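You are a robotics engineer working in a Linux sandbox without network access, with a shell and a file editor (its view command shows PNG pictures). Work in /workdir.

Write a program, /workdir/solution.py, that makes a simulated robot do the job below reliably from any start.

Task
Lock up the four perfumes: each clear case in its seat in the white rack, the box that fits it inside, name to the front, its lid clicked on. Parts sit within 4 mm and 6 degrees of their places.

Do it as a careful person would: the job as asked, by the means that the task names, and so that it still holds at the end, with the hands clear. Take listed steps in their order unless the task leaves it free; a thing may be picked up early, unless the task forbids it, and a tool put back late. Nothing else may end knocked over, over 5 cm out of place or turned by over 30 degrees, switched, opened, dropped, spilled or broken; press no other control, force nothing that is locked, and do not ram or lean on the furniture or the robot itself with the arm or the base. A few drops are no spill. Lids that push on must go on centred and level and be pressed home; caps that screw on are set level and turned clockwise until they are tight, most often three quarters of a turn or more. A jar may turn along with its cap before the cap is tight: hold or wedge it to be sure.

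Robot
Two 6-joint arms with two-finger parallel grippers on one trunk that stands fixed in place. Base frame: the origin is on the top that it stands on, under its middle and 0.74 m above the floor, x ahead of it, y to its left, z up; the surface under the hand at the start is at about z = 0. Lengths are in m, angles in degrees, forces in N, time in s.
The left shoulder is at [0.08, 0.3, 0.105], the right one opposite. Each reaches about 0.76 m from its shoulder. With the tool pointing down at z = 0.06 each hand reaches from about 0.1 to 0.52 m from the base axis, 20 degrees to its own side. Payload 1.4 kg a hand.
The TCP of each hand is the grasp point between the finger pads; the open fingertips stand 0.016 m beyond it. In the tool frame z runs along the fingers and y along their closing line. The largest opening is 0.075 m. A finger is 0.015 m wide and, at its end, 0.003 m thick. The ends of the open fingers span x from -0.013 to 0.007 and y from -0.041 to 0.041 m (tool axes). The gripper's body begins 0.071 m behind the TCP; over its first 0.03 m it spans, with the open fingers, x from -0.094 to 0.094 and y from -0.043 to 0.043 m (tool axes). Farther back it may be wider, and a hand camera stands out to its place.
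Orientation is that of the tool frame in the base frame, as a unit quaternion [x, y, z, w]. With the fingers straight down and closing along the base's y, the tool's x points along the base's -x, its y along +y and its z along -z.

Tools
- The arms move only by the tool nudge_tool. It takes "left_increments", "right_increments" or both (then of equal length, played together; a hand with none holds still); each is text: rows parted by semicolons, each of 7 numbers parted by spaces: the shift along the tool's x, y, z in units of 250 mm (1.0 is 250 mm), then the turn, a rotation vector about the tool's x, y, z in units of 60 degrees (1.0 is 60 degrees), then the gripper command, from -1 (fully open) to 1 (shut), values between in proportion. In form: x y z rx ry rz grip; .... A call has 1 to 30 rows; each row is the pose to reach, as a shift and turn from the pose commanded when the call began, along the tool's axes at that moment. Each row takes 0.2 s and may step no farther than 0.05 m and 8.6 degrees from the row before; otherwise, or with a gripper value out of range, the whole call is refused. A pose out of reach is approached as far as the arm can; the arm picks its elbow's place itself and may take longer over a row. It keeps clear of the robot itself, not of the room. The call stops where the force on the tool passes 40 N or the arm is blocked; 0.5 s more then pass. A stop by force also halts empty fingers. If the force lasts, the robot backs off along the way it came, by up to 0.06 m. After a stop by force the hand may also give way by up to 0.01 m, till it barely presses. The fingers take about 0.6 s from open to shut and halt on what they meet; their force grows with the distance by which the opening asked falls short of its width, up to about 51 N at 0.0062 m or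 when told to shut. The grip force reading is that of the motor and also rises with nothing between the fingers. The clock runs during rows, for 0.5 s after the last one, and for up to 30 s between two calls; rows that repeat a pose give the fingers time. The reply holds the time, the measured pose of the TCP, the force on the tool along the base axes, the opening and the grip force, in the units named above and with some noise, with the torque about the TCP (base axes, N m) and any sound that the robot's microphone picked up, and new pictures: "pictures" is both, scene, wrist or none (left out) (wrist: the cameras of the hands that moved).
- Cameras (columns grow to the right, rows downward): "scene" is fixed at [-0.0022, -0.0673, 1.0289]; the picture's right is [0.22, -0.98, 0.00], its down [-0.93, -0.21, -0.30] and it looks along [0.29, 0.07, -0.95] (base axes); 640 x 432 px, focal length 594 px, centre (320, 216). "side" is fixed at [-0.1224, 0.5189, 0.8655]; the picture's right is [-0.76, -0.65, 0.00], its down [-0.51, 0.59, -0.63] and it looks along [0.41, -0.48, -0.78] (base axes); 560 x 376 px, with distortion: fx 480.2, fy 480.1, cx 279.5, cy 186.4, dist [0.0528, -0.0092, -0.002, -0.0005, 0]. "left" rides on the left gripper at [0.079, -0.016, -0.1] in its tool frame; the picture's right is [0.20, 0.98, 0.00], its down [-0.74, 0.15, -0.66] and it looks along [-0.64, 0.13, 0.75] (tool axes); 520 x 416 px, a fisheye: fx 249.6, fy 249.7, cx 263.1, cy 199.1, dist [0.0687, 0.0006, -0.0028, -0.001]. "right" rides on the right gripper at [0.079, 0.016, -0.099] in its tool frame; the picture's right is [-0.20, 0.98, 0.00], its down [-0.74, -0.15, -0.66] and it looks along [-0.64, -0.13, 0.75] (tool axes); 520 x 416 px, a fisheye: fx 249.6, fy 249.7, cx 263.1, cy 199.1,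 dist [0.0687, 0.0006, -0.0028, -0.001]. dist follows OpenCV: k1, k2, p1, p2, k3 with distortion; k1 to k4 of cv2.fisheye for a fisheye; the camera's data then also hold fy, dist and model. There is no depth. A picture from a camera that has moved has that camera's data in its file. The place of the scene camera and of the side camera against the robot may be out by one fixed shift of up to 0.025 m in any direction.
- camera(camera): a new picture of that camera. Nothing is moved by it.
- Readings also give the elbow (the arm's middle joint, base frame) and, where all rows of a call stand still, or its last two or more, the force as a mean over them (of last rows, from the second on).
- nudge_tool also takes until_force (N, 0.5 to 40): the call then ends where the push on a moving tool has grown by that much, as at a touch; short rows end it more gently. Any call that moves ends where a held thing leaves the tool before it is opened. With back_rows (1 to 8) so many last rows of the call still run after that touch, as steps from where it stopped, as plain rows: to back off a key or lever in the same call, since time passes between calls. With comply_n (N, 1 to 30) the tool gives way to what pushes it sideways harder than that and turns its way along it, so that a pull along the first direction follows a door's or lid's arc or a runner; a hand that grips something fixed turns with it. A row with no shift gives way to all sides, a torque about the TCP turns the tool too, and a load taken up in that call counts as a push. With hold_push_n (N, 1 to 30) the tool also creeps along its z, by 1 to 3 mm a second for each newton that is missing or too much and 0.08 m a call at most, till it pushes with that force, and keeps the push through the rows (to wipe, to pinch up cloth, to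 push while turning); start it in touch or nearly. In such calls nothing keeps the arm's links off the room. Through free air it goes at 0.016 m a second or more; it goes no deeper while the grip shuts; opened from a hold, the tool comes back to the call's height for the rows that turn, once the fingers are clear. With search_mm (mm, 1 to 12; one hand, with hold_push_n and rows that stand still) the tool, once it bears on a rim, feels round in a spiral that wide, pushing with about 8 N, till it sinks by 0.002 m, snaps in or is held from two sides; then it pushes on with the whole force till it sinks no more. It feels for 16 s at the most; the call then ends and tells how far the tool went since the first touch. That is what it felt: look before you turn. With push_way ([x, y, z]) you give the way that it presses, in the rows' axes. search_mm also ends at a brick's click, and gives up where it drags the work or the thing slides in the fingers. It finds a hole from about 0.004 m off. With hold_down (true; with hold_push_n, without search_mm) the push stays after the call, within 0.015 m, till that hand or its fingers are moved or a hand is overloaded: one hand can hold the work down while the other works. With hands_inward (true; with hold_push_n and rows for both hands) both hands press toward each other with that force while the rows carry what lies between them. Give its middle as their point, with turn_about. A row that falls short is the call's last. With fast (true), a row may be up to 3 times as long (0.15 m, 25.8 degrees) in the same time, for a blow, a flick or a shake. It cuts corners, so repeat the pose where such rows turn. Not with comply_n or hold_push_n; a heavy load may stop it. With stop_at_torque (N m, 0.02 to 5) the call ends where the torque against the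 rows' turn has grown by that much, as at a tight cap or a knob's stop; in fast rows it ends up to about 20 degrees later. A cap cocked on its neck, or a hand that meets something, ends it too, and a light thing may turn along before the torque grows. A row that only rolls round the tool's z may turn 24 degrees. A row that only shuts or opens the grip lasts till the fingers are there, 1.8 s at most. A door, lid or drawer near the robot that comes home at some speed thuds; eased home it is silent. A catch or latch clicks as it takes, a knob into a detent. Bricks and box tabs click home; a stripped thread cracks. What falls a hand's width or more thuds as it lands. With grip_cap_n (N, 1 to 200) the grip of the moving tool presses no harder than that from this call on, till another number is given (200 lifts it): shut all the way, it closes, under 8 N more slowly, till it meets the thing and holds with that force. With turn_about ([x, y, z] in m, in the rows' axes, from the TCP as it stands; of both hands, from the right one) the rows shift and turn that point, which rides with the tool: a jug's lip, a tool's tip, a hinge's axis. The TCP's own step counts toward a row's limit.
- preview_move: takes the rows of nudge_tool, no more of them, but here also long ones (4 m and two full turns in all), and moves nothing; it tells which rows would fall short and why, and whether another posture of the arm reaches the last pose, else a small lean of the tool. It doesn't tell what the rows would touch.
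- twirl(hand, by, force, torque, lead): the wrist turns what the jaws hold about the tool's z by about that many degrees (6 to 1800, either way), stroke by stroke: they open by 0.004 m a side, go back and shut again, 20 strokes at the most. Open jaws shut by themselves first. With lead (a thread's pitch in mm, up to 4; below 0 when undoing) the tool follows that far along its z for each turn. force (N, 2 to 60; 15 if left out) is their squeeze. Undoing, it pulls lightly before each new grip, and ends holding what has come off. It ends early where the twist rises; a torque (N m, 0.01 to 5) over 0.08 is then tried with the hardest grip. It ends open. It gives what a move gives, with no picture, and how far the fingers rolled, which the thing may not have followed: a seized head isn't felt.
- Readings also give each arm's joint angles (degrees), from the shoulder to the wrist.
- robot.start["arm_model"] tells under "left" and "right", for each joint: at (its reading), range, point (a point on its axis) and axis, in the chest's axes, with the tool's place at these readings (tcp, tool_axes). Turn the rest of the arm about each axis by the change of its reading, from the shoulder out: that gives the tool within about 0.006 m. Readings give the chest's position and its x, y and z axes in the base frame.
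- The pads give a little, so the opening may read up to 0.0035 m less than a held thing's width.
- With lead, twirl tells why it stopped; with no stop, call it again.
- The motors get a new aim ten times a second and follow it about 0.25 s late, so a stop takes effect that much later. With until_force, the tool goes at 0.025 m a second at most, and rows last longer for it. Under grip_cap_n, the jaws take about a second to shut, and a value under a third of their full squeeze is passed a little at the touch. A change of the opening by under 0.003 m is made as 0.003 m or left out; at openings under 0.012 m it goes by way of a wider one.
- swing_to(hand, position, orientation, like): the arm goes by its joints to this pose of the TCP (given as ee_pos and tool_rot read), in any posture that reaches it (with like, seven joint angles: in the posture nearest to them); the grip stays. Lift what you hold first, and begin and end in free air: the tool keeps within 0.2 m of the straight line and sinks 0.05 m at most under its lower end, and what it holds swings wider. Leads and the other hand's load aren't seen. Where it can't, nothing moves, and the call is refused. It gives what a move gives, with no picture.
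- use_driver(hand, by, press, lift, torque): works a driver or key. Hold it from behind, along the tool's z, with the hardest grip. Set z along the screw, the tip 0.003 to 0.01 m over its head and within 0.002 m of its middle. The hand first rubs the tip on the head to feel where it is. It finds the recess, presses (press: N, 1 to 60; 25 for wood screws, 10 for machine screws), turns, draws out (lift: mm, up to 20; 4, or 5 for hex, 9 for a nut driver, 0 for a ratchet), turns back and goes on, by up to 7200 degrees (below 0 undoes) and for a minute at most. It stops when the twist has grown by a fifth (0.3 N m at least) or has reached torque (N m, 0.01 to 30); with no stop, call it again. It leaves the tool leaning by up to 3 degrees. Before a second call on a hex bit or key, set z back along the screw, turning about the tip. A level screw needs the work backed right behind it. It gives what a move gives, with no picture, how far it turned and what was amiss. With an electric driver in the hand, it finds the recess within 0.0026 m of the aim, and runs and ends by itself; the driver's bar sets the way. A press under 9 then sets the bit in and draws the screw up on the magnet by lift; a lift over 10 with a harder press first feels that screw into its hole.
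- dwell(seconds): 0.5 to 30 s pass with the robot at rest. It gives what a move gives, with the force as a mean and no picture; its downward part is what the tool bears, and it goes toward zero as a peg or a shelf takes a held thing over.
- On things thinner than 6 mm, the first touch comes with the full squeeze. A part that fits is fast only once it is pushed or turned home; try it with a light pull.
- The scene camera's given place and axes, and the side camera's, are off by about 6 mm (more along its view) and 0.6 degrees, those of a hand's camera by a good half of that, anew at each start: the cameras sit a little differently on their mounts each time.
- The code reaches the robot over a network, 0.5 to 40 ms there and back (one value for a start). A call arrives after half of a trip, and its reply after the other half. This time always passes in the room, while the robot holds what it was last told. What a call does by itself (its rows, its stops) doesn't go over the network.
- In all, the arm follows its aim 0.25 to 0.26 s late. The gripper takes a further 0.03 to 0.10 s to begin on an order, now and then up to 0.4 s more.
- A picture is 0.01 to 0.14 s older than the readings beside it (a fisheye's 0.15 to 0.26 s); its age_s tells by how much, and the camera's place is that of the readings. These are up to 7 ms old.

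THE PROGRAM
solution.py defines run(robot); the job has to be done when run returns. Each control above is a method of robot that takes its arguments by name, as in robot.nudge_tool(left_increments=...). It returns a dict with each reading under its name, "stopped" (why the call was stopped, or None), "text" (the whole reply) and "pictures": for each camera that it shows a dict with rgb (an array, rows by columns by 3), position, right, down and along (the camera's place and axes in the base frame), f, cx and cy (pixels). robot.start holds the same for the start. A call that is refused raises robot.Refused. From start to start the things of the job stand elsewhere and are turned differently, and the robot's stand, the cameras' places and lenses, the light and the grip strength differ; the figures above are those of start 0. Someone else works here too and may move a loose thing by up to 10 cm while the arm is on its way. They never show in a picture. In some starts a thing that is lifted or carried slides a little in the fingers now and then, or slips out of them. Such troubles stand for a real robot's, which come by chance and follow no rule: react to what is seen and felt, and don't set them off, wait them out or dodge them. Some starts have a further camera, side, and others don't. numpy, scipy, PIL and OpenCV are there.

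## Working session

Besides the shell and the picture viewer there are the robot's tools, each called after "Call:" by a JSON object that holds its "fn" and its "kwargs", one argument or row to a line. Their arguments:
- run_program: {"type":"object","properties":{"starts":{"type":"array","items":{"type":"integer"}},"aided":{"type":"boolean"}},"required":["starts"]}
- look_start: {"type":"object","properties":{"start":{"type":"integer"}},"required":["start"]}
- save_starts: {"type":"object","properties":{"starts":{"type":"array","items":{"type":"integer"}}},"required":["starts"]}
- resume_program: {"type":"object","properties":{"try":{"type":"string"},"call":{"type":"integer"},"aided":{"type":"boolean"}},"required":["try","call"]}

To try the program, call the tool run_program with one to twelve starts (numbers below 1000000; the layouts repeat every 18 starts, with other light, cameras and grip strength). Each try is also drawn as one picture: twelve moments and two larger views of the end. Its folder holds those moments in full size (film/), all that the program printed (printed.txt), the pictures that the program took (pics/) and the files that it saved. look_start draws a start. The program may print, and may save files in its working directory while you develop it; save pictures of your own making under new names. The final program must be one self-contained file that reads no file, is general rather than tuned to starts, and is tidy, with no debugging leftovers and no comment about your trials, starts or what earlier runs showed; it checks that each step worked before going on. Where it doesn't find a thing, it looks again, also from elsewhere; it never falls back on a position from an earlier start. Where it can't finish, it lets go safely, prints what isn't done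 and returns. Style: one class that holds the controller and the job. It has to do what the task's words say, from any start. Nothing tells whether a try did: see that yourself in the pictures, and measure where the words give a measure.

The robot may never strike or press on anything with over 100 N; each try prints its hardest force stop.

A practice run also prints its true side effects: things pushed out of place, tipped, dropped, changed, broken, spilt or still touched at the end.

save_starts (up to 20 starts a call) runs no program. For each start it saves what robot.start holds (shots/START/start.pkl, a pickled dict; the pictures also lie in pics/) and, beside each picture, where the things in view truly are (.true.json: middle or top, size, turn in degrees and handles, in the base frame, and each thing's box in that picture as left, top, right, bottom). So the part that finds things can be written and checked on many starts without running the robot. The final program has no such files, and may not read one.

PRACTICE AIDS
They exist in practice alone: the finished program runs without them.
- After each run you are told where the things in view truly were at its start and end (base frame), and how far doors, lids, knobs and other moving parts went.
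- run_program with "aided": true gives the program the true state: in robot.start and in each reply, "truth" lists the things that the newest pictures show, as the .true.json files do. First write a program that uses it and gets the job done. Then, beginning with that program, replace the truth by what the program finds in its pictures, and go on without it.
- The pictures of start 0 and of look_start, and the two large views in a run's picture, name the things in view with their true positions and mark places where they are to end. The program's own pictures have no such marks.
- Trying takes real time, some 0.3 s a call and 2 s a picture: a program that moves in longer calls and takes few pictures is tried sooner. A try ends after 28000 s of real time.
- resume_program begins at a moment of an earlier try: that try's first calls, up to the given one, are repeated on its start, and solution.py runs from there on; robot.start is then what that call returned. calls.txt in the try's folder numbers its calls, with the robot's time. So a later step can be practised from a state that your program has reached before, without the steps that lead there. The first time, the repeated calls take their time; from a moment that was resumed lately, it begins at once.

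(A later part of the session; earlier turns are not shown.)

```bash
cd /workdir && cat src/p3.py
```

```text
    # ------------------------------------------------------------------ planning

    @staticmethod
    def hand_points(opening):
        """Points on the hand with the radius to keep round each, in tool axes."""
        points = [(0.079, 0, -0.1, 0.024), (0.04, 0, -0.125, 0.012), (0, 0, -0.125, 0.012),
                  (-0.044, 0, -0.125, 0.036), (-0.044, 0, -0.165, 0.04)]
        for s in (-1, 1):
            for z, back, thick in ((0.016, -0.007, 0.003), (0, -0.014, 0.007), (-0.016, -0.024, 0.012),
                                   (-0.033, -0.035, 0.017), (-0.052, -0.048, 0.023), (-0.071, -0.09, 0.023)):
                points += [(x, s * (opening / 2 + y), z, 0) for x in (0.007, back) for y in (0, thick)]
            points += [(x, s * 0.032, -0.085, 0.014) for x in (-0.082, -0.056, -0.03, -0.005)]
        points += [(x, 0, -0.085, 0.014) for x in (-0.082, -0.044, -0.005)]
        return np.array(points)

    def arm_points(self, hand, q):
        """Points along the arm's links with their radii."""
        frames = chain(hand, q + self.mean[hand, 'zero'])
        local = ((1, [(0, 0, 0.09), (0, 0, 0.18), (0, 0, 0.264)], 0.05),
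                 (2, [(0.07, 0, 0.06), (0.13, 0, 0.06), (0.19, 0, 0.06), (0.245, 0, 0.06)], 0.042),
                 (3, [(0.074, 0, 0), (0.074, 0, 0.04)], 0.042))
        points = np.concatenate([apply(self.mean[hand, 'base'] @ frames[k], np.array(p)) for k, p, _ in local], -2)
        return points, np.concatenate([np.full(len(p), radius) for _, p, radius in local])

    def obstacles(self, hand, ignore=(), other_arm=PARK):
        """Blocks (pose, size) that the hand must not touch."""
        blocks = [(shift(0, 0, -1), (4, 4, 1))] + [(shift(x, y, 0), size) for x, y, size in STAND]
        points, radii = self.arm_points(OTHER[hand], other_arm)
        blocks += [(shift(*(p - [0, 0, r])), (2 * r,) * 3) for p, r in zip(points, radii)]
        blocks.append((self.hand_pose(OTHER[hand], other_arm) @ shift(0.005, 0, -0.2), (0.2, 0.13, 0.22)))
        rack = self.pose('rack')[:3, 3] if self.things['rack'].found else np.array([0.33, 0.09, 0])
        blocks.append((shift(0.4, rack[1] - 1.02, 0), (2, 1, 1)))
        blocks.append((shift(1.19, 0, 0), (1, 3, 1)))
        blocks.append((shift(0.4, self.clutter + 0.5, 0), (2, 1, 0.11)))
        blocks.append((shift(0.96, self.clutter + 0.5, 0), (1, 1, 0.28)))
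        for t in self.things.values():
            if t.found and t.name not in ignore and t.parent != hand:
                if t.kind == 'leaflet':
                    board = self.pose(t.name) @ shift(0, -t.size[1] / 2, 0) @ turn(0, -30 * DEG) @ shift(0, 0.05, 0)
                    blocks.append((board, (t.size[0], 0.1, 0.3)))
                else:
                    blocks.append((self.pose(t.name), t.size))
        return blocks

    def clearance(self, hand, poses, opening, blocks, held=None):
        """For each tool pose, the least gap between the arm and the blocks.

        held gives the points of a thing in the hand, in tool axes.
        """
        local = self.hand_points(opening)
        if held is not None:
            local = np.vstack([local, np.pad(held, ((0, 0), (0, 1)))])
        links, link_radii = self.arm_points(hand, self.hand_joints(hand, poses))
        gap = np.full(poses.shape[:-2], 0.05)
        for points, radii in ((apply(poses, local[:, :3]), local[:, 3]), (links[..., 2:, :], link_radii[2:])):
            flat = points.reshape(-1, 3)
            middle, reach = (flat.max(0) + flat.min(0)) / 2, np.linalg.norm(np.ptp(flat, axis=0)) / 2
            for T, size in blocks:
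                if box_distance(middle, T, size) < reach + 0.1:
                    gap = np.minimum(gap, (box_distance(points, T, size) - radii).min(-1))
        return gap

    def held_points(self, hand):
        name = self.arms[hand].held
        return None if name is None else apply(self.mean[name], box_points(self.things[name].size, (4, 3, 5)))

    @staticmethod
    def strain(q, spare=0):
        """A cost for postures near the joints' limits; infinite where no room is left to spare."""
        room = np.minimum(q - LOW, HIGH - q) / DEG - [2, 2, 2, 3.5, 12, 3.5]
        cost = (np.clip(1 - room / [10, 10, 25, 6, 30, 8], 0, None) ** 2).sum(-1) * 2
        return np.where((room < spare * np.array([2, 2, 8, 2.5, 4, 5])).any(-1), np.inf, cost + 0.05 * ((q - PARK)[..., 4:] ** 2).sum(-1))

    def grasps(self, thing):
        """All ways to hold a thing, as the tool's poses in its frame. The first is the present one, if it is held."""
        sink, axes, rows = {'case': 0.008, 'box': 0.004, 'lid': 0.005}[thing.kind], np.eye(3), []
        for closing in np.flatnonzero(thing.size < 0.0725):
            for out in (sign * axes[face] for face in range(3) if face != closing for sign in (1, -1)):
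                point = [0, 0, thing.size[2] / 2] + out * (thing.size / 2 - sink)
                for y in (axes[closing], -axes[closing]):
                    square = frame(np.c_[np.cross(y, -out), y, -out], point)
                    rows += [(square @ turn(1, -tilt), tilt) for tilt in np.arange(-50, 61, 5) * DEG]
        pose, tilt = (np.array(column) for column in zip(*rows))
        body = self.hand_points(OPEN)
        body = body[body[:, 3] > 0]
        free = (box_distance(apply(pose, body[:, :3]), np.eye(4), thing.size) - body[:, 3]).min(-1) > 0.008
        pose, tilt = pose[free], tilt[free]
        top = (pose @ turn(1, tilt))[:, 2, 2] < -0.9
        if thing.parent in SIDE:
            now = inv(self.mean[thing.name])
            nearest = np.linalg.norm((pose - now)[:, :3] * [1, 1, 1, 50], axis=(1, 2)).argmin()
            pose, tilt, top = np.vstack([now[None], pose]), np.r_[tilt[nearest], tilt], np.r_[top[nearest], top]
        width = thing.size[np.abs(pose[:, :3, 1]).argmax(1)]
        cost = 3 * (width > 0.066) + 2 * (width > 0.07) + 0.3 * (width > 0.05) + 0.2 * ((tilt - 15 * DEG) / (25 * DEG)) ** 2
        cost += min(thing.setbacks, 4) / 2 * self.random.random(len(cost))
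        return SimpleNamespace(pose=pose, tilt=tilt, top=top, width=width, cost=cost)

    @staticmethod
    def stations(poses, rise):
        """For tool poses at a thing: these, the poses drawn back from it, and those lifted with it."""
        return np.stack([poses, poses @ shift(0, 0, -0.045), shift(0, 0, rise) @ poses])

    def reach_cost(self, hand, poses, rise, spare):
        strain = self.strain(self.hand_joints(hand, self.stations(poses, rise)), spare).max(0)
        return np.where(poses[..., 2, 2] > -0.3, np.inf, strain)

    def station_cost(self, hand, poses, widths, rise, blocks, spare):
        """The cost of taking or leaving a thing with each of these tool poses.

        With spare, there has to be room for the errors of the steps that come before.
        """
        cost = self.reach_cost(hand, poses, rise, spare)
        for width in set(widths):
            k = np.flatnonzero(np.isfinite(cost) & (widths == width))
            if len(k):
                stations = self.stations(poses[k], rise)
                gap = self.clearance(hand, stations, min(width + 0.012, OPEN), blocks).min(0)
                body = self.clearance(hand, stations, 0.02, blocks[1:]).min(0)
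                cost[k] += np.where(gap < 0.002 + 0.003 * spare, np.inf, 3 * np.clip(1 - gap / 0.012, 0, 1) ** 2
                                    + 2 * np.clip(1 - body / 0.02, 0, 1) ** 2)
        return cost

    def goal(self, thing):
        """What a thing goes into or onto, its pose there, and how far it travels once it has entered."""
        case, box = (self.things[f'{SETS[thing.index]} {kind}'] for kind in ('case', 'box'))
        if thing.kind == 'case':
            return 'rack', shift(SEATS[thing.index], 0, SEAT_FLOOR), RACK_SIZE[2] - SEAT_FLOOR
        if thing.kind == 'box':
            return case.name, shift(0, 0, CASE_FLOOR), case.size[2] - CASE_FLOOR
        foot = case.size[2] - LID_OVERLAP
        return case.name, shift(0, 0, foot), CASE_FLOOR + box.size[2] - foot

    def goal_options(self, hand, thing, grasps):
        """For each grasp, the cost of putting the thing in its place, and the half turn to do it with."""
        parent, pose, depth = self.goal(thing)
        blocks = self.obstacles(hand, [thing.name, parent, f'{SETS[thing.index]} box'][:1 + list(SIZES).index(thing.kind)])
        foot = inv(grasps.pose)[:, 0, 3] + 0.02 * np.cos(grasps.tilt)
        sight = 1.5 * np.clip((foot - 0.07) / 0.015, 0, None) ** 2 + 0.5 * ((grasps.tilt - 20 * DEG) / (20 * DEG)) ** 2
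        sight += (thing.kind == 'lid') * np.clip((grasps.tilt - 30 * DEG) / (6 * DEG), 0, None)
        costs = np.full((2, len(sight)), np.inf)
        present = (np.arange(len(sight)) == 0) & (thing.parent in SIDE)
        for half in (0,) if thing.kind == 'box' else (0, 1):
            tools = self.pose(parent) @ pose @ turn(2, half * np.pi) @ grasps.pose
            for k, spare in ((grasps.top & ~present, 0.5), (grasps.top & present & (not thing.bad_grip), 0)):
                costs[half, k] = self.station_cost(hand, tools[k], grasps.width[k], depth + 0.02, blocks, spare)
        return costs.min(0) + sight, costs.argmin(0)

    def pick_options(self, hand, thing, grasps):
        """For each grasp, the cost of picking the thing up where it is, and the tool's pose for that."""
        leans = np.array([0, 6, -6, 12, -12, 18, -18]) * DEG
        poses = self.pose(thing.name) @ grasps.pose @ turn(1, grasps.tilt) @ turn(0, leans)[:, None] @ turn(1, -grasps.tilt)
        costs = np.full(poses.shape[:2], np.inf)
        if thing.parent in SIDE:
            costs[0, 0] = 0 if thing.parent == hand else np.inf
        else:
            blocks = self.obstacles(hand, [thing.name])
            for k, lean in enumerate(leans):
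                left = (costs.min(0) > 2) & (grasps.width + 0.1 * abs(lean) < OPEN)
                costs[k, left] = abs(lean) / (4 * DEG) + self.station_cost(hand, poses[k, left], grasps.width[left], 0.03, blocks, 0)
        return costs.min(0) + grasps.cost, poses[costs.argmin(0), np.arange(costs.shape[1])]

    def stands(self, thing, grasps):
        """Random poses in which the thing can be set down on the table.

        Returns them with the cost of a stop there, and what it costs each hand at least to reach them with each grasp.
        """
        x, y = np.meshgrid(np.arange(0.12, 0.52, 0.01), np.arange(-0.4, 0.44, 0.01))
        spots = np.c_[x.ravel(), y.ravel(), np.full(x.size, 0.01)]
        blocks = [b for b in self.obstacles('left', [thing.name])[1:] if b[0][2, 3] < 0.08]
        room = np.min([box_distance(spots, T, size) for T, size in blocks], 0)
        hand_points, upright = self.hand_points(OPEN), not thing.fallen
        poses, stops, costs = [], [], []
        for number, rest in enumerate(rests(thing)[:1 if upright else 6]):
            gap = room - np.hypot(*(np.abs(rest[:2, :3]) @ thing.size)) / 2
            k = self.random.choice(np.flatnonzero(gap >= min(0.015, gap.max())), 150 if number else 700)
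            pose = shift(spots[k, 0], spots[k, 1], 0) @ turn(2, self.random.uniform(-np.pi, np.pi, len(k))) @ rest
            if thing.stand is not None and np.allclose(thing.stand[2], rest[2], atol=0.002):
                pose[0], gap[k[0]] = thing.stand, 0.06
            tools = rest @ grasps.pose
            low = (apply(tools, hand_points[:, :3])[..., 2] - hand_points[:, 3]).min(1)
            usable = (tools[:, 2, 2] < -0.3) & (low > 0.002)
            cost = np.full((len(k), len(SIDE), len(tools)), np.inf)
            for h, hand in enumerate(SIDE):
                cost[:, h, usable] = self.reach_cost(hand, pose[:, None] @ grasps.pose[usable], 0.03, 1)
            poses.append(pose)
            stops.append(REGRIP + np.clip(1 - gap[k] / 0.06, 0, 1))
            costs.append(cost.reshape(len(k), -1))
        return np.concatenate(poses), np.concatenate(stops), np.concatenate(costs)

    def plan(self, thing):
        """The next step for a thing on its cheapest way to the goal, with stops on the table to be gripped anew."""
        grasps = self.grasps(thing)
        count, hands = len(grasps.pose), list(SIDE)
        pick, tools = map(np.concatenate, zip(*(self.pick_options(hand, thing, grasps) for hand in hands)))
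        goal, halves = map(np.concatenate, zip(*(self.goal_options(hand, thing, grasps) for hand in hands)))

        def step(way, stand=None):
            return SimpleNamespace(hand=hands[way // count], width=grasps.width[way % count], tool=tools[way],
                                   half=halves[way], stand=stand)

        if (pick + goal).min() < REGRIP + 1:
            return step((pick + goal).argmin())
        stands, stop, reach = self.stands(thing, grasps)
        blocks, checked = [self.obstacles(hand, [thing.name]) for hand in hands], set()
        extra = np.tile(grasps.cost, len(hands))
        extra[::count] += np.inf if thing.parent in SIDE else 0
        for _ in range(120):
            ahead = goal
            for _ in range(5 if thing.fallen else 2):
                onward = (reach + (extra + ahead)).min(1) + stop
                ahead = np.minimum(goal, (reach + onward[:, None]).min(0))
            first = way = (pick + ahead).argmin()
            if not np.isfinite(pick[way] + ahead[way]):
                break
            path = []
            while goal[way] > ahead[way] and len(path) < 5:
                path.append((reach[:, way] + onward).argmin())
                way = (reach[path[-1]] + extra + ahead).argmin()
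            if checked.issuperset(path):
                return step(first, stands[path[0]] if path else None)
            for k in set(path) - checked:
                reach[k] = np.concatenate([self.station_cost(hand, stands[k] @ grasps.pose, grasps.width, 0.03, b, 1)
                                           for hand, b in zip(hands, blocks)])
                checked.add(k)
        if np.isfinite(pick + goal).any():
            return step((pick + goal).argmin())
        raise Trouble('it is out of reach')

    def viewpoint(self, point, wish):
        """A free hand and its readings for a good view of a point; wish gives the cost of directions from there."""
        options = []
        for hand, arm in self.arms.items():
            if arm.held is None:
                azimuth, roll, slant, distance = self.random.uniform([0, 0, 0.2, 0.2], [6.3, 6.3, 1.15, 0.36], (4000, 4)).T
                cameras = shift(*point) @ turn(2, azimuth) @ turn(0, np.pi - slant) @ turn(2, roll) @ shift(0, 0, -distance)
                tools = cameras @ turn(0, -18 * DEG) @ inv(arm.camera)
                q = self.hand_joints(hand, tools)
                cost = self.strain(q) + wish(unit(cameras[:, :3, 3] - point)) + 0.2 * np.abs(q - arm.q).max(1) + 5 * distance
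                k = np.flatnonzero(np.isfinite(cost) & (tools[:, 2, 3] > 0.16) & (cameras[:, 2, 3] > 0.17))
                k = k[np.argsort(cost[k])[:60]]
                if len(k):
                    k = k[self.clearance(hand, tools[k], OPEN, self.obstacles(hand)) > 0.025]
                options += [(cost[j] + 2 * ~self.unhidden(cameras[j, :3, 3], point[None], None)[0], hand, q[j]) for j in k]
        if not options:
            raise Trouble('no place to look from')
        return min(options, key=lambda o: o[0])[1:]

    def route(self, hand, end):
        """A free path in the joints from where the arm is to the readings end."""
        arm = self.arms[hand]
        start, blocks, held = arm.q, self.obstacles(hand, (), self.arms[OTHER[hand]].q), self.held_points(hand)
        ends = self.hand_pose(hand, np.array([start, end]))
        end_gaps = self.clearance(hand, ends, arm.opening, blocks, held)

        def lack(path):
            q = np.vstack([np.linspace(a, b, int(np.abs(b - a).max() / 0.05) + 2) for a, b in zip(path, path[1:])])
            poses = self.hand_pose(hand, q)
            away = np.linalg.norm(poses[:, None, :3, 3] - ends[:, :3, 3], axis=-1)
            wanted = np.minimum((end_gaps - 0.002 + 0.2 * away).min(1), 0.02)
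            return (wanted - self.clearance(hand, poses, arm.opening, blocks, held)).max()

        paths = [np.array([start, end])]
        for a, b in ((0.12, 0.12), (0.3, 0.12), (0.12, 0.3), (0.3, 0.3), (0.5, 0.5), (0.8, 0.8)):
            paths.append(np.array([start, raised(start, a), raised(end, b), end]))
        for _ in range(60):
            vias = [raised(q, self.random.uniform(0.05, 0.8)) + self.random.normal(0, 0.12, 6) for q in (start, end)]
            paths.append(np.array([start, *np.clip(vias, LOW + 0.07, HIGH - 0.07), end]))
        lacks = []
        for path in paths:
            lacks.append(lack(path))
            if lacks[-1] <= 0:
                return path
        if min(lacks) > 0.008:
            raise Trouble('no free path')
        return paths[np.argmin(lacks)]
```

```bash
cd /workdir && cat src/p4.py src/p5.py
```

```text
    # ------------------------------------------------------------------ moving

    def send(self, hand, aims, passed=(), **options):
        """Plays aims for the joints, a row for each, with more rows where a step is too long.

        passed lists the readings at which joints turn back on the way.
        """
        arm, rows = self.arms[hand], []
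        aims = np.clip(aims, LOW, HIGH)
        for a, b in zip([arm.aim, *aims], aims):
            step = to_twist(inv(chain(hand, a)[-1]) @ chain(hand, b)[-1])
            count = int(max(np.linalg.norm(step[:3]) / 0.04, np.linalg.norm(step[3:]) / (7 * DEG))) + 1
            rows += list(np.linspace(a, b, count + 1)[1:])
        for part in (np.array(rows[k:k + 30]) for k in range(0, len(rows), 30)):
            steps = inv(chain(hand, arm.aim)[-1]) @ chain(hand, part)[-1]
            text = ';'.join(' '.join(f'{v:.6f}' for v in (*(to_twist(T) / spread(0.25, 60)), arm.grip)) for T in steps)
            self.reply = self.robot.nudge_tool(**{hand + '_increments': text}, **options)
            self.snapped |= any(sound in str(self.reply.get('heard')) for sound in ('snap', 'click'))
            stopped, reached = self.reply['stopped'], self.readings(hand)
            arm.aim = reached if stopped else part[-1]
            slipped = arm.held and self.reply[hand + '_grip_width'] < arm.opening - 0.008
            if stopped or slipped:
                break
        self.arm_moved(hand, [reached] if stopped else [*passed, reached])
        if slipped:
            thing, arm.held = self.things[arm.held], None
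            self.attach(thing.name, None)
            thing.found, thing.fallen = False, True
            raise Trouble('it slipped out of the fingers')
        if stopped:
            raise Trouble(stopped)

    def follow(self, hand, path, pace=0.1, halt=True):
        """Moves along a path of readings. Each joint's aim leads by what its friction holds back."""
        arm, aims = self.arms[hand], []
        lead = arm.aim - arm.q
        for a, b in zip([arm.q, *path], path):
            lead = np.where(np.abs(b - a) > 0.05 * DEG, np.sign(b - a) * BAND, lead)
            shares = np.linspace(0, 1, int(np.abs(b - a).max() / pace) + 2 + halt)[1:, None]
            aims += list(a + (b - a) * ((1 - np.cos(np.pi * shares)) / 2 if halt else shares) + lead)
        self.send(hand, aims + aims[-1:] * 2 + [path[-1]], path[:-1])

    def travel(self, hand, end):
        """Goes to the readings end on a free path."""
        if np.abs(end - self.arms[hand].q).max() > 1.5 * DEG:
            self.follow(hand, self.route(hand, end)[1:])

    def glide(self, hand, *poses, step=0.01):
        """Moves the tool in straight lines through these poses."""
        way = [self.pose(hand)]
        for pose in poses:
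            start = way[-1]
            twist = to_twist(inv(start) @ pose)
            count = int(max(np.linalg.norm(twist[:3]), 0.2 * np.linalg.norm(twist[3:])) / step) + 1
            way += [start @ from_twist(twist * share) for share in np.linspace(0, 1, count + 1)[1:]]
        sides = np.sign(np.diff(self.hand_joints(hand, np.array(way)), axis=0))
        self.follow(hand, np.clip(self.hand_joints(hand, np.array(way[1:]), sides), LOW, HIGH), halt=False)

    def set_opening(self, hand, opening, **options):
        """Sets the fingers and returns how far apart they are."""
        arm = self.arms[hand]
        arm.grip = 1 - 2 * opening / OPEN
        self.send(hand, [arm.aim] * 3, **options)
        arm.opening = self.reply[hand + '_grip_width']
        return arm.opening

    def creep(self, hand, end, way):
        """Sets some joints finely: they draw back, then come slowly in the given way (1, -1, or 0 to stay)."""
        arm = self.arms[hand]
        end, row = np.where(way != 0, end, arm.aim), ((way > 0).astype(int), np.arange(6))
        last, back = end + way * arm.lead[row], 1.5 * DEG * way
        self.send(hand, [end - back - way * BAND] * 3 + list(np.linspace(last - back, last, 7)[1:]) + [last] * 2 + [end],
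                  [np.where(way != 0, end, arm.q) - back])
        arm.lead[row] -= 0.4 * way * np.clip(arm.q - end, -0.5 * DEG, 0.5 * DEG)

    def landing(self, hand, target, q=None):
        """How the held thing would meet its target if the shoulder alone lowered it.

        Returns its error there, how each joint changes that error, and the shoulder's reading.
        """
        q, held = np.array(self.arms[hand].q if q is None else q), self.mean[self.arms[hand].held]
        for _ in range(3):
            error = to_twist(inv(target) @ self.hand_pose(hand, q) @ held)
            J = adjoint(inv(self.mean[hand, 'mount'] @ held)) @ jacobian(hand, q + self.mean[hand, 'zero'])
            q[1] -= error[2] / J[2, 1]
        return error, J, q

    def settle(self, hand, target, gap, tolerance):
        """Trims the joints till the held thing hangs over its target. Returns how far off it was at first."""
        arm = self.arms[hand]
        levers = np.array([1, 1, 0, 0.015, 0.015, self.things[arm.held].size[0] / 2])
        subsets = (np.arange(1, 64)[:, None] >> np.arange(6) & 1).astype(bool)
        misses = []
        for tries in range(8):
            error, J, down = self.landing(hand, target)
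            height = (arm.q - down)[1] * J[2, 1]
            misses.append(np.hypot(np.linalg.norm(error * levers), max(0, gap - height - 0.004)))
            if misses[-1] < tolerance * (1 + tries / 10):
                break
            residual = np.r_[error * levers, 0.06 * (height - gap)]
            A = np.vstack([(J - np.outer(J[:, 1], J[2]) / J[2, 1]) * levers[:, None], 0.06 * J[2]])
            options = []
            for moving in subsets:
                B = A * moving
                step = -np.linalg.solve(B.T @ B + 0.004 ** 2 * np.eye(6), B.T @ residual)
                cost = np.sum((residual + B @ step) ** 2) + np.sum((B * SCATTER) ** 2) + 1e-9 * moving.sum()
                options.append((cost + max(0, gap - 0.003 - height - J[2] @ step), moving, step))
            _, moving, step = min(options, key=lambda o: o[0])
            way = np.where(np.abs(J[2]) > 0.1, -np.sign(J[2]), np.where(arm.side < 0, -1, 1)) * moving
            self.creep(hand, arm.q + step + self.mean[hand, 'play'] * (way - arm.side), way)
        return misses[0]

    def push(self, hand, point, force):
        """Presses on a point of the table's frame with this force, by loading each joint with its share."""
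        arm, tool = self.arms[hand], self.pose(hand)
        start, q = arm.aim, arm.q
        wrench = np.r_[force @ tool[:3, :3], np.cross(point - tool[:3, 3], force) @ tool[:3, :3]]
        load = jacobian(hand, q + self.mean[hand, 'zero']).T @ wrench / STIFFNESS
        last = q + load + np.clip(load / 2, -BAND, BAND)
        self.send(hand, list(np.linspace(start, last, 9)[1:]) + [last] * 2)
        self.send(hand, list(np.linspace(last, arm.q, 4)[1:]))

    # ------------------------------------------------------------------ looking

    def look(self, hand, thing):
        """Takes a picture and tells whether the thing shows near where it is expected.

        Other things that are plainly gone from their places on the table count as lost.
        """
        self.loosen(thing.name, self.slack(thing) / 10)
        fits = self.track(self.picture(hand), [thing.name])
        for name, fit in fits.items():
            other = self.things[name]
            if other.parent is None and other.setbacks < 2 and fit is not None and fit.count >= 50 and fit.quality < 0.3:
                other.found = False
        return self.merit(thing, fits.get(thing.name)) >= 0

    def lost(self):
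        return [t for t in self.things.values() if not t.found and t.setbacks < PATIENCE]

    def watch(self, hand, thing):
        """Looks at a thing before working with it, and breaks off if something is amiss."""
        if not self.look(hand, thing):
            thing.found, thing.bad_grip = (True, True) if thing.parent in SIDE else (False, False)
            raise Trouble('it is not where it should be')
        if self.lost():
            raise Trouble(f'the {self.lost()[0].name} has been moved')

    def view(self, point, wish):
        """A picture of a point, from a direction that costs little by wish."""
        hand, q = self.viewpoint(point, wish)
        self.travel(OTHER[hand], PARK)
        self.travel(hand, q)
        return self.picture(hand)

    def survey(self, jitter):
        """Looks over the table with both hands."""
        pictures = []
        for hand in SIDE:
            self.follow(hand, [joints_for(hand, shift(-0.01, 0, 0.06) @ self.pose(hand) @ turn(1, -10 * DEG)), PARK])
        for hand in SIDE:
            taken = []
            for q in SURVEY + self.random.uniform(-jitter, jitter, SURVEY.shape) * [1, 0, 0, 1, 1, 2]:
                self.follow(hand, [q])
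                taken.append(self.picture(hand))
            self.follow(hand, [PARK])
            pictures += [taken[k] for k in (4, 2, 3, 5, 1, 0)]
        self.read_survey(pictures)

    def search(self, thing):
        """Looks for a lost thing from more and more places, round where it was last."""
        thing.setbacks += 1
        for hand, arm in self.arms.items():
            self.travel(hand, raised(arm.q, 0.5))
            if arm.held is None and arm.opening < OPEN - 0.005:
                self.set_opening(hand, OPEN)
        x, y = np.clip(self.pose(thing.name)[:2, 3], (0.15, -0.45), (0.55, 0.45))
        pictures, directions = [], [np.zeros(3)]
        for radius in (0.15, 0.22, 0.3, 0.45):
            area = (max(x - radius, 0.03), min(x + radius, 0.7), max(y - radius, -0.62), min(y + radius, 0.62))
            for angle in self.random.uniform(0, 6.3) + np.arange(3) * 120 * DEG:
                point = np.array([x, y, 0.02]) + (radius - 0.15) * np.array([np.cos(angle), np.sin(angle), 0])
                point = np.clip(point, (0.15, -0.45, 0), (0.55, 0.45, 1))
                picture = self.view(point, lambda way: 3 * np.exp(6 * (way @ np.transpose(directions) - 1)).sum(1))
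                self.track(picture)
                pictures.append(picture)
                directions.append(unit(self.camera_pose(picture)[:3, 3] - point))
            if self.find_lost(thing, pictures, area):
                break
        else:
            thing.setbacks += 3
            raise Trouble(f'the {thing.name} is not to be found')
        if thing.kind in SIZES:
            self.inspect(thing)
            self.clutter = max(self.clutter, self.pose(thing.name)[1, 3] + 0.06)
            thing.done = thing.kind != 'lid' and self.in_place(thing)
            if thing.done:
                self.attach(thing.name, self.goal(thing)[0])

    def inspect(self, thing):
        """Looks at the marked faces of a thing till it is sure which way round it is."""
        for _ in range(4):
            if self.orient(thing) > 1:
                break
            pose = self.pose(thing.name) @ shift(0, 0, thing.size[2] / 2)
            normal = pose[:3, 1 if thing.kind == 'box' else 2]
            self.track(self.view(pose[:3, 3], lambda way: -5 * np.abs(way @ normal)), [thing.name])
        self.orient(thing)

    def in_place(self, thing):
        parent, pose, _ = self.goal(thing)
        errors = [to_twist(inv(self.pose(parent) @ pose @ turn(2, half * np.pi)) @ self.pose(thing.name))
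                  for half in ((0,) if thing.kind == 'box' else (0, 1))]
        return (np.abs(errors) < spread(0.004, 6)).all(1).any()

    # ------------------------------------------------------------------ the job

    def pick(self, thing, step):
        """Grips a thing and lifts it. Tells whether it did; a thing that stands otherwise needs a new plan."""
        hand, arm, expected = step.hand, self.arms[step.hand], self.pose(thing.name)
        blocks, stations = self.obstacles(hand, [thing.name]), self.stations(step.tool, 0)
        openings = np.minimum(step.width + np.array([0.03, 0.024, 0.018, 0.012]), OPEN)
        self.set_opening(hand, next((o for o in openings if self.clearance(hand, stations, o, blocks).min() > 0.006), openings[-1]))
        self.travel(hand, self.hand_joints(hand, stations[1]))
        self.watch(hand, thing)
        self.orient(thing)
        if np.linalg.norm(to_twist(inv(expected) @ self.pose(thing.name)) / spread(0.012, 10)) > 1:
            return False
        grip = self.pose(thing.name) @ inv(expected) @ step.tool @ shift(0, -arm.centre, 0)
        self.glide(hand, grip @ shift(0, 0, -0.035), grip, step=0.007)
        opening = arm.opening
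        width = self.set_opening(hand, 0, grip_cap_n=GRIP[thing.kind]) + SQUASH
        closing = (inv(grip) @ self.pose(thing.name) @ thing.sides)[:, 1, :3]
        misfit = np.abs(thing.size[np.abs(closing).argmax(1)] - width)
        if misfit.min() > 0.002:
            thing.found = False
            self.set_opening(hand, opening)
            self.glide(hand, grip @ shift(0, 0, -0.045))
            raise Trouble('the grip missed')
        thing.marks -= 20 * (misfit > misfit.min())
        self.orient(thing)
        self.take(hand, thing)
        self.glide(hand, shift(0, 0, 0.03) @ self.pose(hand))
        if self.look(hand, thing):
            arm.centre += 0.6 * ((self.mean[thing.name] @ [0, 0, thing.size[2] / 2, 1])[1] - arm.centre)
        return True

    def take(self, hand, thing):
        """Notes that the fingers have shut on a thing, which squares and centres it between them."""
        self.attach(thing.name, hand)
        self.arms[hand].held, thing.bad_grip = thing.name, False
        pose = self.mean[thing.name]
        axis = pose[:3, np.abs(pose[1, :3]).argmax()]
        pose = from_twist(np.r_[0, 0, 0, np.cross(axis, [0, np.sign(axis[1]), 0])]) @ pose
        self.mean[thing.name] = shift(0, self.arms[hand].centre - (pose @ [0, 0, thing.size[2] / 2, 1])[1], 0) @ pose
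        self.loosen(thing.name, adjoint(inv(pose)) * spread([0.001, 0.002, 0.001], [1, 0.7, 1]))

    def release(self, hand, thing, parent, pose):
        """Lets go of a thing that will then have this pose in its parent's frame, and draws back."""
        arm = self.arms[hand]
        arm.held = None
        self.reset(thing.name, parent, pose, np.zeros(6))
        self.loosen(thing.name, self.slack(thing))
        self.set_opening(hand, min(arm.opening + 0.013, OPEN))
        self.glide(hand, self.pose(hand) @ shift(0, 0, -0.045))

    def put_down(self, hand, thing, stand):
        """Sets the held thing down on the table."""
        self.travel(hand, self.hand_joints(hand, shift(0, 0, 0.03) @ stand @ inv(self.mean[thing.name])))
        self.look(hand, thing)
        if self.lost():
            raise Trouble(f'the {self.lost()[0].name} has been moved')
        tool = stand @ inv(self.mean[thing.name])
        self.glide(hand, shift(0, 0, 0.01) @ tool, shift(0, 0, -0.003) @ tool, step=0.005)
        thing.fallen = stand[2, 2] < 0.9
        self.release(hand, thing, None, stand)

    def insert(self, hand, thing, half):
        """Puts the held thing in its place and checks that it is there."""
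        arm, (parent, pose, depth) = self.arms[hand], self.goal(thing)
        pose = pose @ turn(2, half * np.pi)
        entry = LID_OVERLAP if thing.kind == 'lid' else depth
        gap, tolerance = depth - entry + 0.01, TOLERANCE[thing.kind]

        def target(height):
            return self.pose(parent) @ shift(0, 0, height) @ pose

        def tool(height):
            return target(height) @ inv(self.mean[thing.name])

        def height():
            return (inv(target(0)) @ self.pose(thing.name))[2, 3]

        def hover(rise):
            return self.landing(hand, target(entry + gap + rise), self.hand_joints(hand, tool(entry)))[2]

        def press(force):
            self.push(hand, self.pose(thing.name)[:3, 3], np.array([0, 0, -force]))

        def enter(hop):
            """Lines the thing up, a hop aside, and lowers it. Tells whether it went in."""
            aside = shift(*(hop @ unit(self.mean[thing.name][:2, :2])), 0)
            for trim in range(3):
                self.watch(hand, thing)
                if trim == 0:
                    self.follow(hand, [hover(0)], pace=0.02)
                if self.settle(hand, target(entry) @ aside, gap, tolerance) < 2 * tolerance and trim:
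                    break
            self.follow(hand, [self.landing(hand, target(entry - 0.009))[2]], pace=0.006, halt=False)
            if height() > entry - 0.0035:
                press(8)
                self.look(hand, thing)
            if height() < entry - 0.0035:
                return True
            self.follow(hand, [self.landing(hand, target(entry + gap + 0.005))[2]], pace=0.02)
            self.loosen(parent, self.slack(self.things[parent]) / 3)
            return False

        def seat():
            """Takes the thing that has entered all the way home. A box is let go where the fingers reach the rim."""
            if thing.kind == 'lid':
                for force in (8, 16, 24, 31):
                    press(force)
                    if self.snapped:
                        return
                raise Trouble('it does not click')
            fingers = apply(inv(self.mean[thing.name]), self.hand_points(arm.opening)[:, :3])
            rest = max(depth + 0.002 - fingers[:, 2].min(), -0.001)
            self.glide(hand, tool(rest), step=0.008 if thing.kind == 'box' else 0.003)
            if height() > rest + 0.004:
                press(8)
            if height() > rest + 0.005:
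                raise Trouble('it sticks')

        self.snapped = False
        self.travel(hand, hover(0.012))
        try:
            if not any(enter(np.array(hop)) for hop in HOPS):
                thing.bad_grip, self.things[parent].found = True, False
                raise Trouble('it does not go in')
            seat()
        except Trouble:
            if arm.held is None or not (thing.kind == 'lid' and self.snapped):
                if arm.held and height() < depth + 0.008:
                    self.glide(hand, tool(depth + 0.02), step=0.005)
                raise
        thing.done = thing.kind == 'lid'
        self.release(hand, thing, parent, pose)
        if thing.kind == 'box':
            self.loosen(parent, self.slack(self.things[parent]))
        if not thing.done:
            thing.done = thing.found = self.look(hand, thing) and self.in_place(thing)

    def handle(self, thing):
        """Brings a thing to its place, or to where it can be gripped better."""
        if self.lost():
            return self.search(self.lost()[0])
        thing.setbacks += 0.5
        if thing.parent not in SIDE:
            self.inspect(thing)
            step = self.plan(thing)
            thing.stand = step.stand
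            self.travel(OTHER[step.hand], PARK)
            if not self.pick(thing, step):
                return
        step = self.plan(thing)
        self.travel(OTHER[step.hand], PARK)
        if step.stand is None:
            self.insert(step.hand, thing, step.half)
        else:
            self.put_down(step.hand, thing, step.stand)

    def next_thing(self):
        """The thing to work on: one in a hand, else cases, then boxes, then lids. What gives trouble waits."""
        names = [f'{name} case' for name in SETS[::-1]] + [f'{name} {kind}' for kind in ('box', 'lid') for name in SETS]
        ready = []
        for thing in (self.things[name] for name in names):
            before = [self.things[f'{SETS[thing.index]} {kind}'] for kind in list(SIZES)[:list(SIZES).index(thing.kind)]]
            if not thing.done and thing.setbacks < PATIENCE and all(t.done for t in before):
                ready.append(thing)
        return min(ready, key=lambda t: (t.parent not in SIDE, t.setbacks // 4), default=None)

    def attempt(self, step, *arguments):
        """Runs a step and tells whether it went without trouble."""
        try:
            step(*arguments)
            return True
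        except (Trouble, self.robot.Refused, np.linalg.LinAlgError) as trouble:
            print('TROUBLE', getattr(arguments[0], 'name', step.__name__), trouble)
            return False

    def run(self):
        if any(self.attempt(self.survey, jitter * DEG) for jitter in (0, 6, 10)):
            while thing := self.next_thing():
                if not self.attempt(self.handle, thing):
                    thing.setbacks += 0.5
        for hand in SIDE:
            self.attempt(self.travel, hand, PARK)
        for thing in self.things.values():
            if thing.kind in SIZES and not thing.done:
                print(f'Not done: the {thing.name} is not in its place.')


def run(robot):
    PerfumeLocker(robot).run()
```

```bash
cd /workdir && cat tk.py tp.py src/dev.py src/dev2.py src/rec.py ed.py build.py
```

```text
# kinematic job simulation: tests the planner and routes on the true layouts, with noise, moves and drops
from tp import *
def sim(s,mode,verbose=False):
    P=make(s%18); rnd=np.random.default_rng(s); P.random=np.random.default_rng(s); log=[]; P.lack=0
    for h in SIDE: P.mean[h,'zero']=rnd.normal(0,1.5*DEG,6); P.mean[h,'base']=from_twist(rnd.normal(0,1,6)*spread(.008,.5))
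    def follow(h,path,**k): P.arms[h].q=np.array(path[-1])
    P.follow=follow; P.inspect=lambda t:None
    victim=rnd.choice([n for n,t in P.things.items() if t.kind in SIZES]); st=dict(armed=mode!='plain')
    def scatter(t,rest,radius):
        c=P.pose(t.name)[:2,3]
        for _ in range(500):
            a,r=rnd.uniform(0,6.3),rnd.uniform(.3,1)*radius; T=shift(c[0]+r*np.cos(a),c[1]+r*np.sin(a),0)@turn(2,rnd.uniform(0,6.3))@rest
            pts=apply(T,box_points(t.size,(6,5,6)))
            if min(box_distance(pts,B,z).min() for B,z in P.obstacles('left',[t.name])[1:])>.004: break
        P.reset(t.name,None,T,np.zeros(6)); t.fallen=T[2,2]<.9; t.setbacks+=1.5; log.append('<%s up%.0f at %s>'%(t.name,T[2,2],np.round(T[:2,3],2)))
    def pick(t,step):
        h=step.hand; P.travel(h,P.hand_joints(h,step.tool@shift(0,0,-.045)))
        if st['armed'] and t.name==victim:
            st['armed']=False; scatter(t,rests(t)[0 if mode=='move' else rnd.integers(1,6)],.1); return False
        P.arms[h].q=P.hand_joints(h,step.tool); P.attach(t.name,h); P.arms[h].held=t.name
        P.mean[t.name]=from_twist(rnd.normal(0,1,6)*spread(.0015,1))@P.mean[t.name]; P.arms[h].q=P.hand_joints(h,shift(0,0,.03)@step.tool); return True
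    def let(h,t,parent,pose,rise):
        tool=P.pose(parent)@pose@inv(P.mean[t.name]); P.travel(h,P.hand_joints(h,shift(0,0,rise)@tool))
        g=inv(P.mean[t.name]); log.append('%s%s:%s%d%s'%(t.name[:2],t.kind[0],h[0],round(np.arctan2(-g[2,0],-g[2,2])/DEG),'' if parent else '*'))
        P.arms[h].held=None; P.reset(t.name,parent,pose,np.zeros(6)); P.arms[h].q=P.hand_joints(h,tool@shift(0,0,-.045))
    def put(h,t,stand):
        let(h,t,None,shift(*stand[:2,3],0)@shift(*rnd.normal(0,.003,2),0)@turn(2,rnd.normal(0,1.5*DEG))@shift(*-stand[:2,3],0)@stand,.03); t.fallen=stand[2,2]<.9
    def ins(h,t,half):
        parent,pose,depth=P.goal(t); let(h,t,parent,pose@turn(2,half*np.pi),depth+.022); t.done=True
    P.pick,P.put_down,P.insert=pick,put,ins; P.survey=lambda j:None
    def att(step,*a):
        try: step(*a); return True
        except Trouble as e: log.append('!%s %s'%(getattr(a[0],'name',''),e)); return False
    P.attempt=att; t0=time.time()
    import io,contextlib
    with contextlib.redirect_stdout(io.StringIO()) as f: P.run()
    bad=[n for n,t in P.things.items() if t.kind in SIZES and not t.done]
    import itertools
    log=['%s%s'%(k,'x%d'%n if n>1 else '') for k,n in ((k,len(list(g))) for k,g in itertools.groupby(log))]
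    return '%d %s %.0fs regrips %d %s'%(s,'FAIL %s'%bad if bad else 'ok',time.time()-t0,sum('*' in l for l in log),' '.join(log if verbose else [l for l in log if l[0] in '<!']))
if __name__=='__main__':
    import multiprocessing as mp,functools
    with mp.Pool(2) as pool:
        for r in pool.imap(functools.partial(sim,mode=sys.argv[1],verbose=len(sys.argv)>4),range(int(sys.argv[2]),int(sys.argv[3]))): print(r,flush=True)
import sys,time
exec(''.join(open(f'/workdir/src/{p}.py').read() for p in ('p0','p1','p2','p2b','p3','p4','p5','dev')))
from tools_a import *
np.set_printoptions(precision=3,suppress=True,linewidth=200)
def tname0(k):
    if k=='perfume rack': return 'rack'
    if k=='perfume rack leaflet': return 'leaflet'
    if k.startswith('box') and k[3:].isdigit(): return SETS[(int(k[3:])-36)//12]+' box'
    if k.endswith('security case'): return k.split()[0]+' case'
    if k.endswith('case lid'): return k.split()[0]+' lid'
def layout(s):
    T={}
    for x in [x for x in list(range(22))+[23,36,39,54]+list(range(1000,1012)) if x%18==s%18]: T.update(truth(x))
    return {tname0(k):shift(t['centre'][0],t['centre'][1],0)@turn(2,t['yaw']*DEG) for k,t in T.items() if tname0(k)}
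def make(s):
    P=PerfumeLocker(SimpleNamespace(start=load(s),Refused=KeyError)); L=layout(s)
    L.setdefault('leaflet',shift(L['rack'][0,3]+.2,L['rack'][1,3]+.03,0)@turn(2,-np.pi/2))
    for k,T in L.items(): P.adopt(P.things[k],T); P.things[k].marks[0]+=5
    for h in SIDE:
        P.arms[h].q=PARK.copy(); d=P.reply['pictures'][h]
        P.arms[h].camera=inv(chain(h,P.readings(h))[-1])@frame(Rotation.from_matrix(np.array([d['right'],d['down'],d['along']]).T).as_matrix(),d['position'])
    P.clutter=max(T[1,3] for k,T in L.items() if 'case' in k)+.08
    return P

def tname(t):
    k=t['name']
    if k=='perfume rack': return 'rack'
    if k=='perfume rack leaflet': return 'leaflet'
    if k=='perfume box':
        return 'box?'
    if k.endswith('security case'): return k.split()[0]+' case'
    if k.endswith('case lid'): return k.split()[0]+' lid'
def tmap(L):
    out={}
    for t in L:
        n=tname(t)
        if n=='box?': n=SETS[int(np.argmin([np.abs(np.sort(s)-np.sort(t['size'])).sum() for s in SIZES['box']]))]+' box'
        if n: out[n]=t
    return out
def tpose(t): return shift(t['centre'][0],t['centre'][1],t['foot_top_z'][0])@turn(2,t['yaw']*DEG)

import os as _os
np.set_printoptions(precision=1,suppress=True,linewidth=200)
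TRUTH={}; MM=spread(.001,1)
def _wrap(name,before=None,after=None):
    fn=getattr(PerfumeLocker,name,None)
    if fn is None: return
    def w(s,*a,**k):
        if before: before(s,*a,**k)
        r=fn(s,*a,**k)
        if after: after(s,r,*a,**k)
        return r
    setattr(PerfumeLocker,name,w)
def _sn(n): return n[:2]+n.split()[-1][0] if ' ' in n else n[:4]
_OUT=[]
def _say(s,*a): print('[%d %.0fs]'%(s.robot.n,s.reply['t']),*a,file=_OUT[0],flush=True)
def _state(s): return {k:v for k,v in s.__dict__.items() if k not in('robot','survey') and k[0]!='_'}
def _ck(s,*a,**k): _pk.dump((s.robot.pics,_state(s),TRUTH),open('ck_%d.pkl'%s.robot.n,'wb'))
_wrap('handle',before=_ck)
def _pl(s,o,t):
    g=inv(s.mean[t.name]) if t.parent in SIDE else inv(s.pose(t.name))@o.tool
    if t.parent not in SIDE or (o.stand is None)!=(t.stand is None) or o.stand is not None and not np.allclose(o.stand,t.stand):
        _say(s,'PLAN' if t.parent not in SIDE else ' REPLAN',t.name,o.hand,'w%d t%d half%d'%(o.width*1000,round(np.arctan2(-g[2,0],-g[2,2])/DEG),o.half),'at',s.pose(t.name)[:3,3]*1000,'up%.1f'%s.pose(t.name)[2,2],'' if o.stand is None else 'stand %s up%.0f'%(o.stand[:2,3]*1000,o.stand[2,2]))
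_wrap('plan',after=_pl)
_wrap('search',before=lambda s,t:_say(s,'SEARCH',t.name,s.pose(t.name)[:3,3]*1000),after=lambda s,r,t:_say(s,' FOUND',t.name,(s.pose(t.name)@[0,0,t.size[2]/2,1])[:3]*1000,'up%.1f'%s.pose(t.name)[2,2],'done',t.done,'TRUE',TRUTH.get(t.name,{}).get('centre'),TRUTH.get(t.name,{}).get('tilt')))
_wrap('view',after=lambda s,p,*a:_say(s,' view',s.robot.pics,p.hand,s.camera_pose(p)[:3,3]*1000))
_wrap('survey',after=lambda s,r,j:_say(s,'SURVEY missing',[t.name for t in s.lost()],'marks',[round(s.orient(t),1) for t in s.things.values() if t.kind=='box']))
def _tb(s,p,slack=()):
    s._before={n:s.relative(p.hand,n)[0] for n,t in s.things.items() if t.found}
    TRUTH.update(tmap(s.robot.last.get('truth',[])))
    if slack and 'inner' not in p.cues:
        d=_state(s); d['things']={n:SimpleNamespace(**{k:v for k,v in t.__dict__.items() if k!='outline'}) for n,t in s.things.items()}; d.pop('reply')
        with open('states.pkl','ab') as f: _pk.dump((s.robot.pics,s.robot.n,d,slack),f)
def _true(s,n):
    t=s.things[n]; par,pose,depth=s.goal(t); TRUTH.update(tmap(s.robot.last.get('truth',[])))
    if n not in TRUTH or par not in TRUTH: return ''
    a,b=TRUTH[n],TRUTH[par]; R=turn(2,-b['yaw']*DEG)[:3,:3]
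    if par!='rack' and R[1,0]<0: R=turn(2,np.pi)[:3,:3]@R
    v=R@(np.array(a['centre'])-b['centre'])+[0,0,(s.things[par].size[2]-t.size[2])/2]-pose[:3,3]
    if np.abs(v[:2]).max()>.03: return ''
    P=s.pose(par); P=P@turn(2,np.pi) if P[1,0]>0 else P
    e=(inv(P@pose)@s.pose(n)@shift(0,0,t.size[2]/2))[:3,3]-[0,0,t.size[2]/2]
    return ' EST%s TRUE%s y%d t%d/%d'%(e*1000,v*1000,(a['yaw']-b['yaw']+90)%180-90,a['tilt'],b['tilt'])
def _ta(s,fits,p,slack=()):
    if not slack: return
    out=' '.join('%s%s:%d/%d'%('*' if n in slack else '',_sn(n),f.quality*100,f.count)+('' if n in p.used else '!') for n,f in fits.items() if f is not None and (n in slack or n=='rack' or f.quality<.4 and f.count>40 or any(s.things[m].index==s.things[n].index and s.things[n].kind=='case' for m in slack)))
    for n in slack:
        out+=' d%s'%(to_twist(inv(s._before[n])@s.relative(p.hand,n)[0])/MM)
        if s.things[n].kind in SIZES: out+=_true(s,n)
    _say(s,' pic',s.robot.pics,p.hand[0],out)
_wrap('track',_tb,_ta)
_wrap('set_opening',after=lambda s,r,h,o,**k:o==0 and _say(s,' grip %.1f f%.1f centre %.1f'%(r*1000,s.reply[h+'_finger_force'],s.arms[h].centre*1000)))
def _sb(s,h,target,gap,tol): s._e0=s.landing(h,target)[0]/MM; s._n0=s.robot.n
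def _sa(s,r,h,target,gap,tol):
    e,J,q=s.landing(h,target); _say(s,' settle',s._e0[:2],'->',(e/MM)[[0,1,3,4,5]],'n',s.robot.n-s._n0,'h %.1f'%((s.arms[h].q-q)[1]*J[2,1]*1000))
_wrap('settle',_sb,_sa)
def _rel(s,h):
    n=s.arms[h].held
    if not n: return ''
    par,pose,depth=s.goal(s.things[n]); T=inv(s.pose(par)@pose)@s.pose(n)
    if T[0,0]<0: T=turn(2,np.pi)@T
    return to_twist(T)/MM
def _fa(s,r,h,path,pace=.1,halt=True):
    if not halt and s.arms[h].held and abs(_rel(s,h)[:2]).max()<30: _say(s,' moved F',np.array(s.reply[h+'_force']),'rel',_rel(s,h))
_wrap('follow',after=_fa)
_wrap('push',after=lambda s,r,h,pt,f:_say(s,' push',f,'rel',_rel(s,h),'clicked',s.snapped))
def _sda(s,r,h,*a,**k):
    extra=[l for l in s.reply['text'].split('\n') if not l.startswith(('t:','left_','right_','chest','left joints','right joints','stops so'))]
    if extra: _say(s,' NOTE',extra)
_wrap('send',after=_sda)
def _att(s,step,*a):
    try: step(*a); return True
    except (Trouble,s.robot.Refused,np.linalg.LinAlgError) as e:
        _say(s,'TROUBLE',getattr(a[0],'name',''),repr(e)[:150]); print('T',s.robot.n,getattr(a[0],'name',''),str(e)[:50]); return False
PerfumeLocker.attempt=_att
def run(robot):
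    _OUT.append(open('dbg.txt','w')); t0=_tm.time(); rec=Rec(robot); P=PerfumeLocker(rec); TRUTH.update(tmap(robot.start.get('truth',[])))
    try:
        if robot.start.get('t',1)>0:
            path=open('/workdir/resume.txt').read().strip(); rec.pics,d,T=_pk.load(open(path,'rb')); rec.n=int(path.split('_')[-1][:-4]); TRUTH.update(T)
            for n,t in d['things'].items(): t.outline=P.things[n].outline
            P.__dict__.update(d); P.survey=lambda j:None
        P.run()
    finally: print('calls',rec.n,'pics',rec.pics,'sim %.0f real %.0f cpu %.0f'%(P.reply['t'],_tm.time()-t0,_tm.process_time()))

import pickle as _pk, time as _tm, zlib as _zl
class Rec:
    """dev only: logs every call and reply"""
    def __init__(s, robot):
        s.r=robot; s.start=robot.start; s.Refused=robot.Refused; s.f=open('log.pkl','wb'); s.n=0; s.pics=0
        s.put('start',{},robot.start)
    def put(s,name,kw,rep):
        _pk.dump((name,kw,rep),s.f); s.f.flush()
    def __getattr__(s,name):
        fn=getattr(s.r,name)
        def call(**kw):
            s.n+=1; s.pics+=name=='camera'
            try: rep=fn(**kw)
            except s.Refused as e:
                s.put(name,kw,{'refused':str(e)}); raise
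            s.put(name,kw,rep); s.last=rep; return rep
        return call
def sub(f,pairs):
    p=open(f'/workdir/src/{f}.py').read()
    for a,b in pairs:
        assert p.count(a)==1,(f,a,p.count(a))
        p=p.replace(a,b)
    open(f'/workdir/src/{f}.py','w').write(p)
def cut(f,a,b,new):
    p=open(f'/workdir/src/{f}.py').read(); i=p.index(a); j=p.index(b,i) if b else len(p)
    open(f'/workdir/src/{f}.py','w').write(p[:i]+new+p[j:])
import sys
parts=sys.argv[1].split(','); out=sys.argv[2] if len(sys.argv)>2 else '/workdir/solution.py'
open(out,'w').write(''.join(open(f'/workdir/src/{p}.py').read() for p in parts))
```

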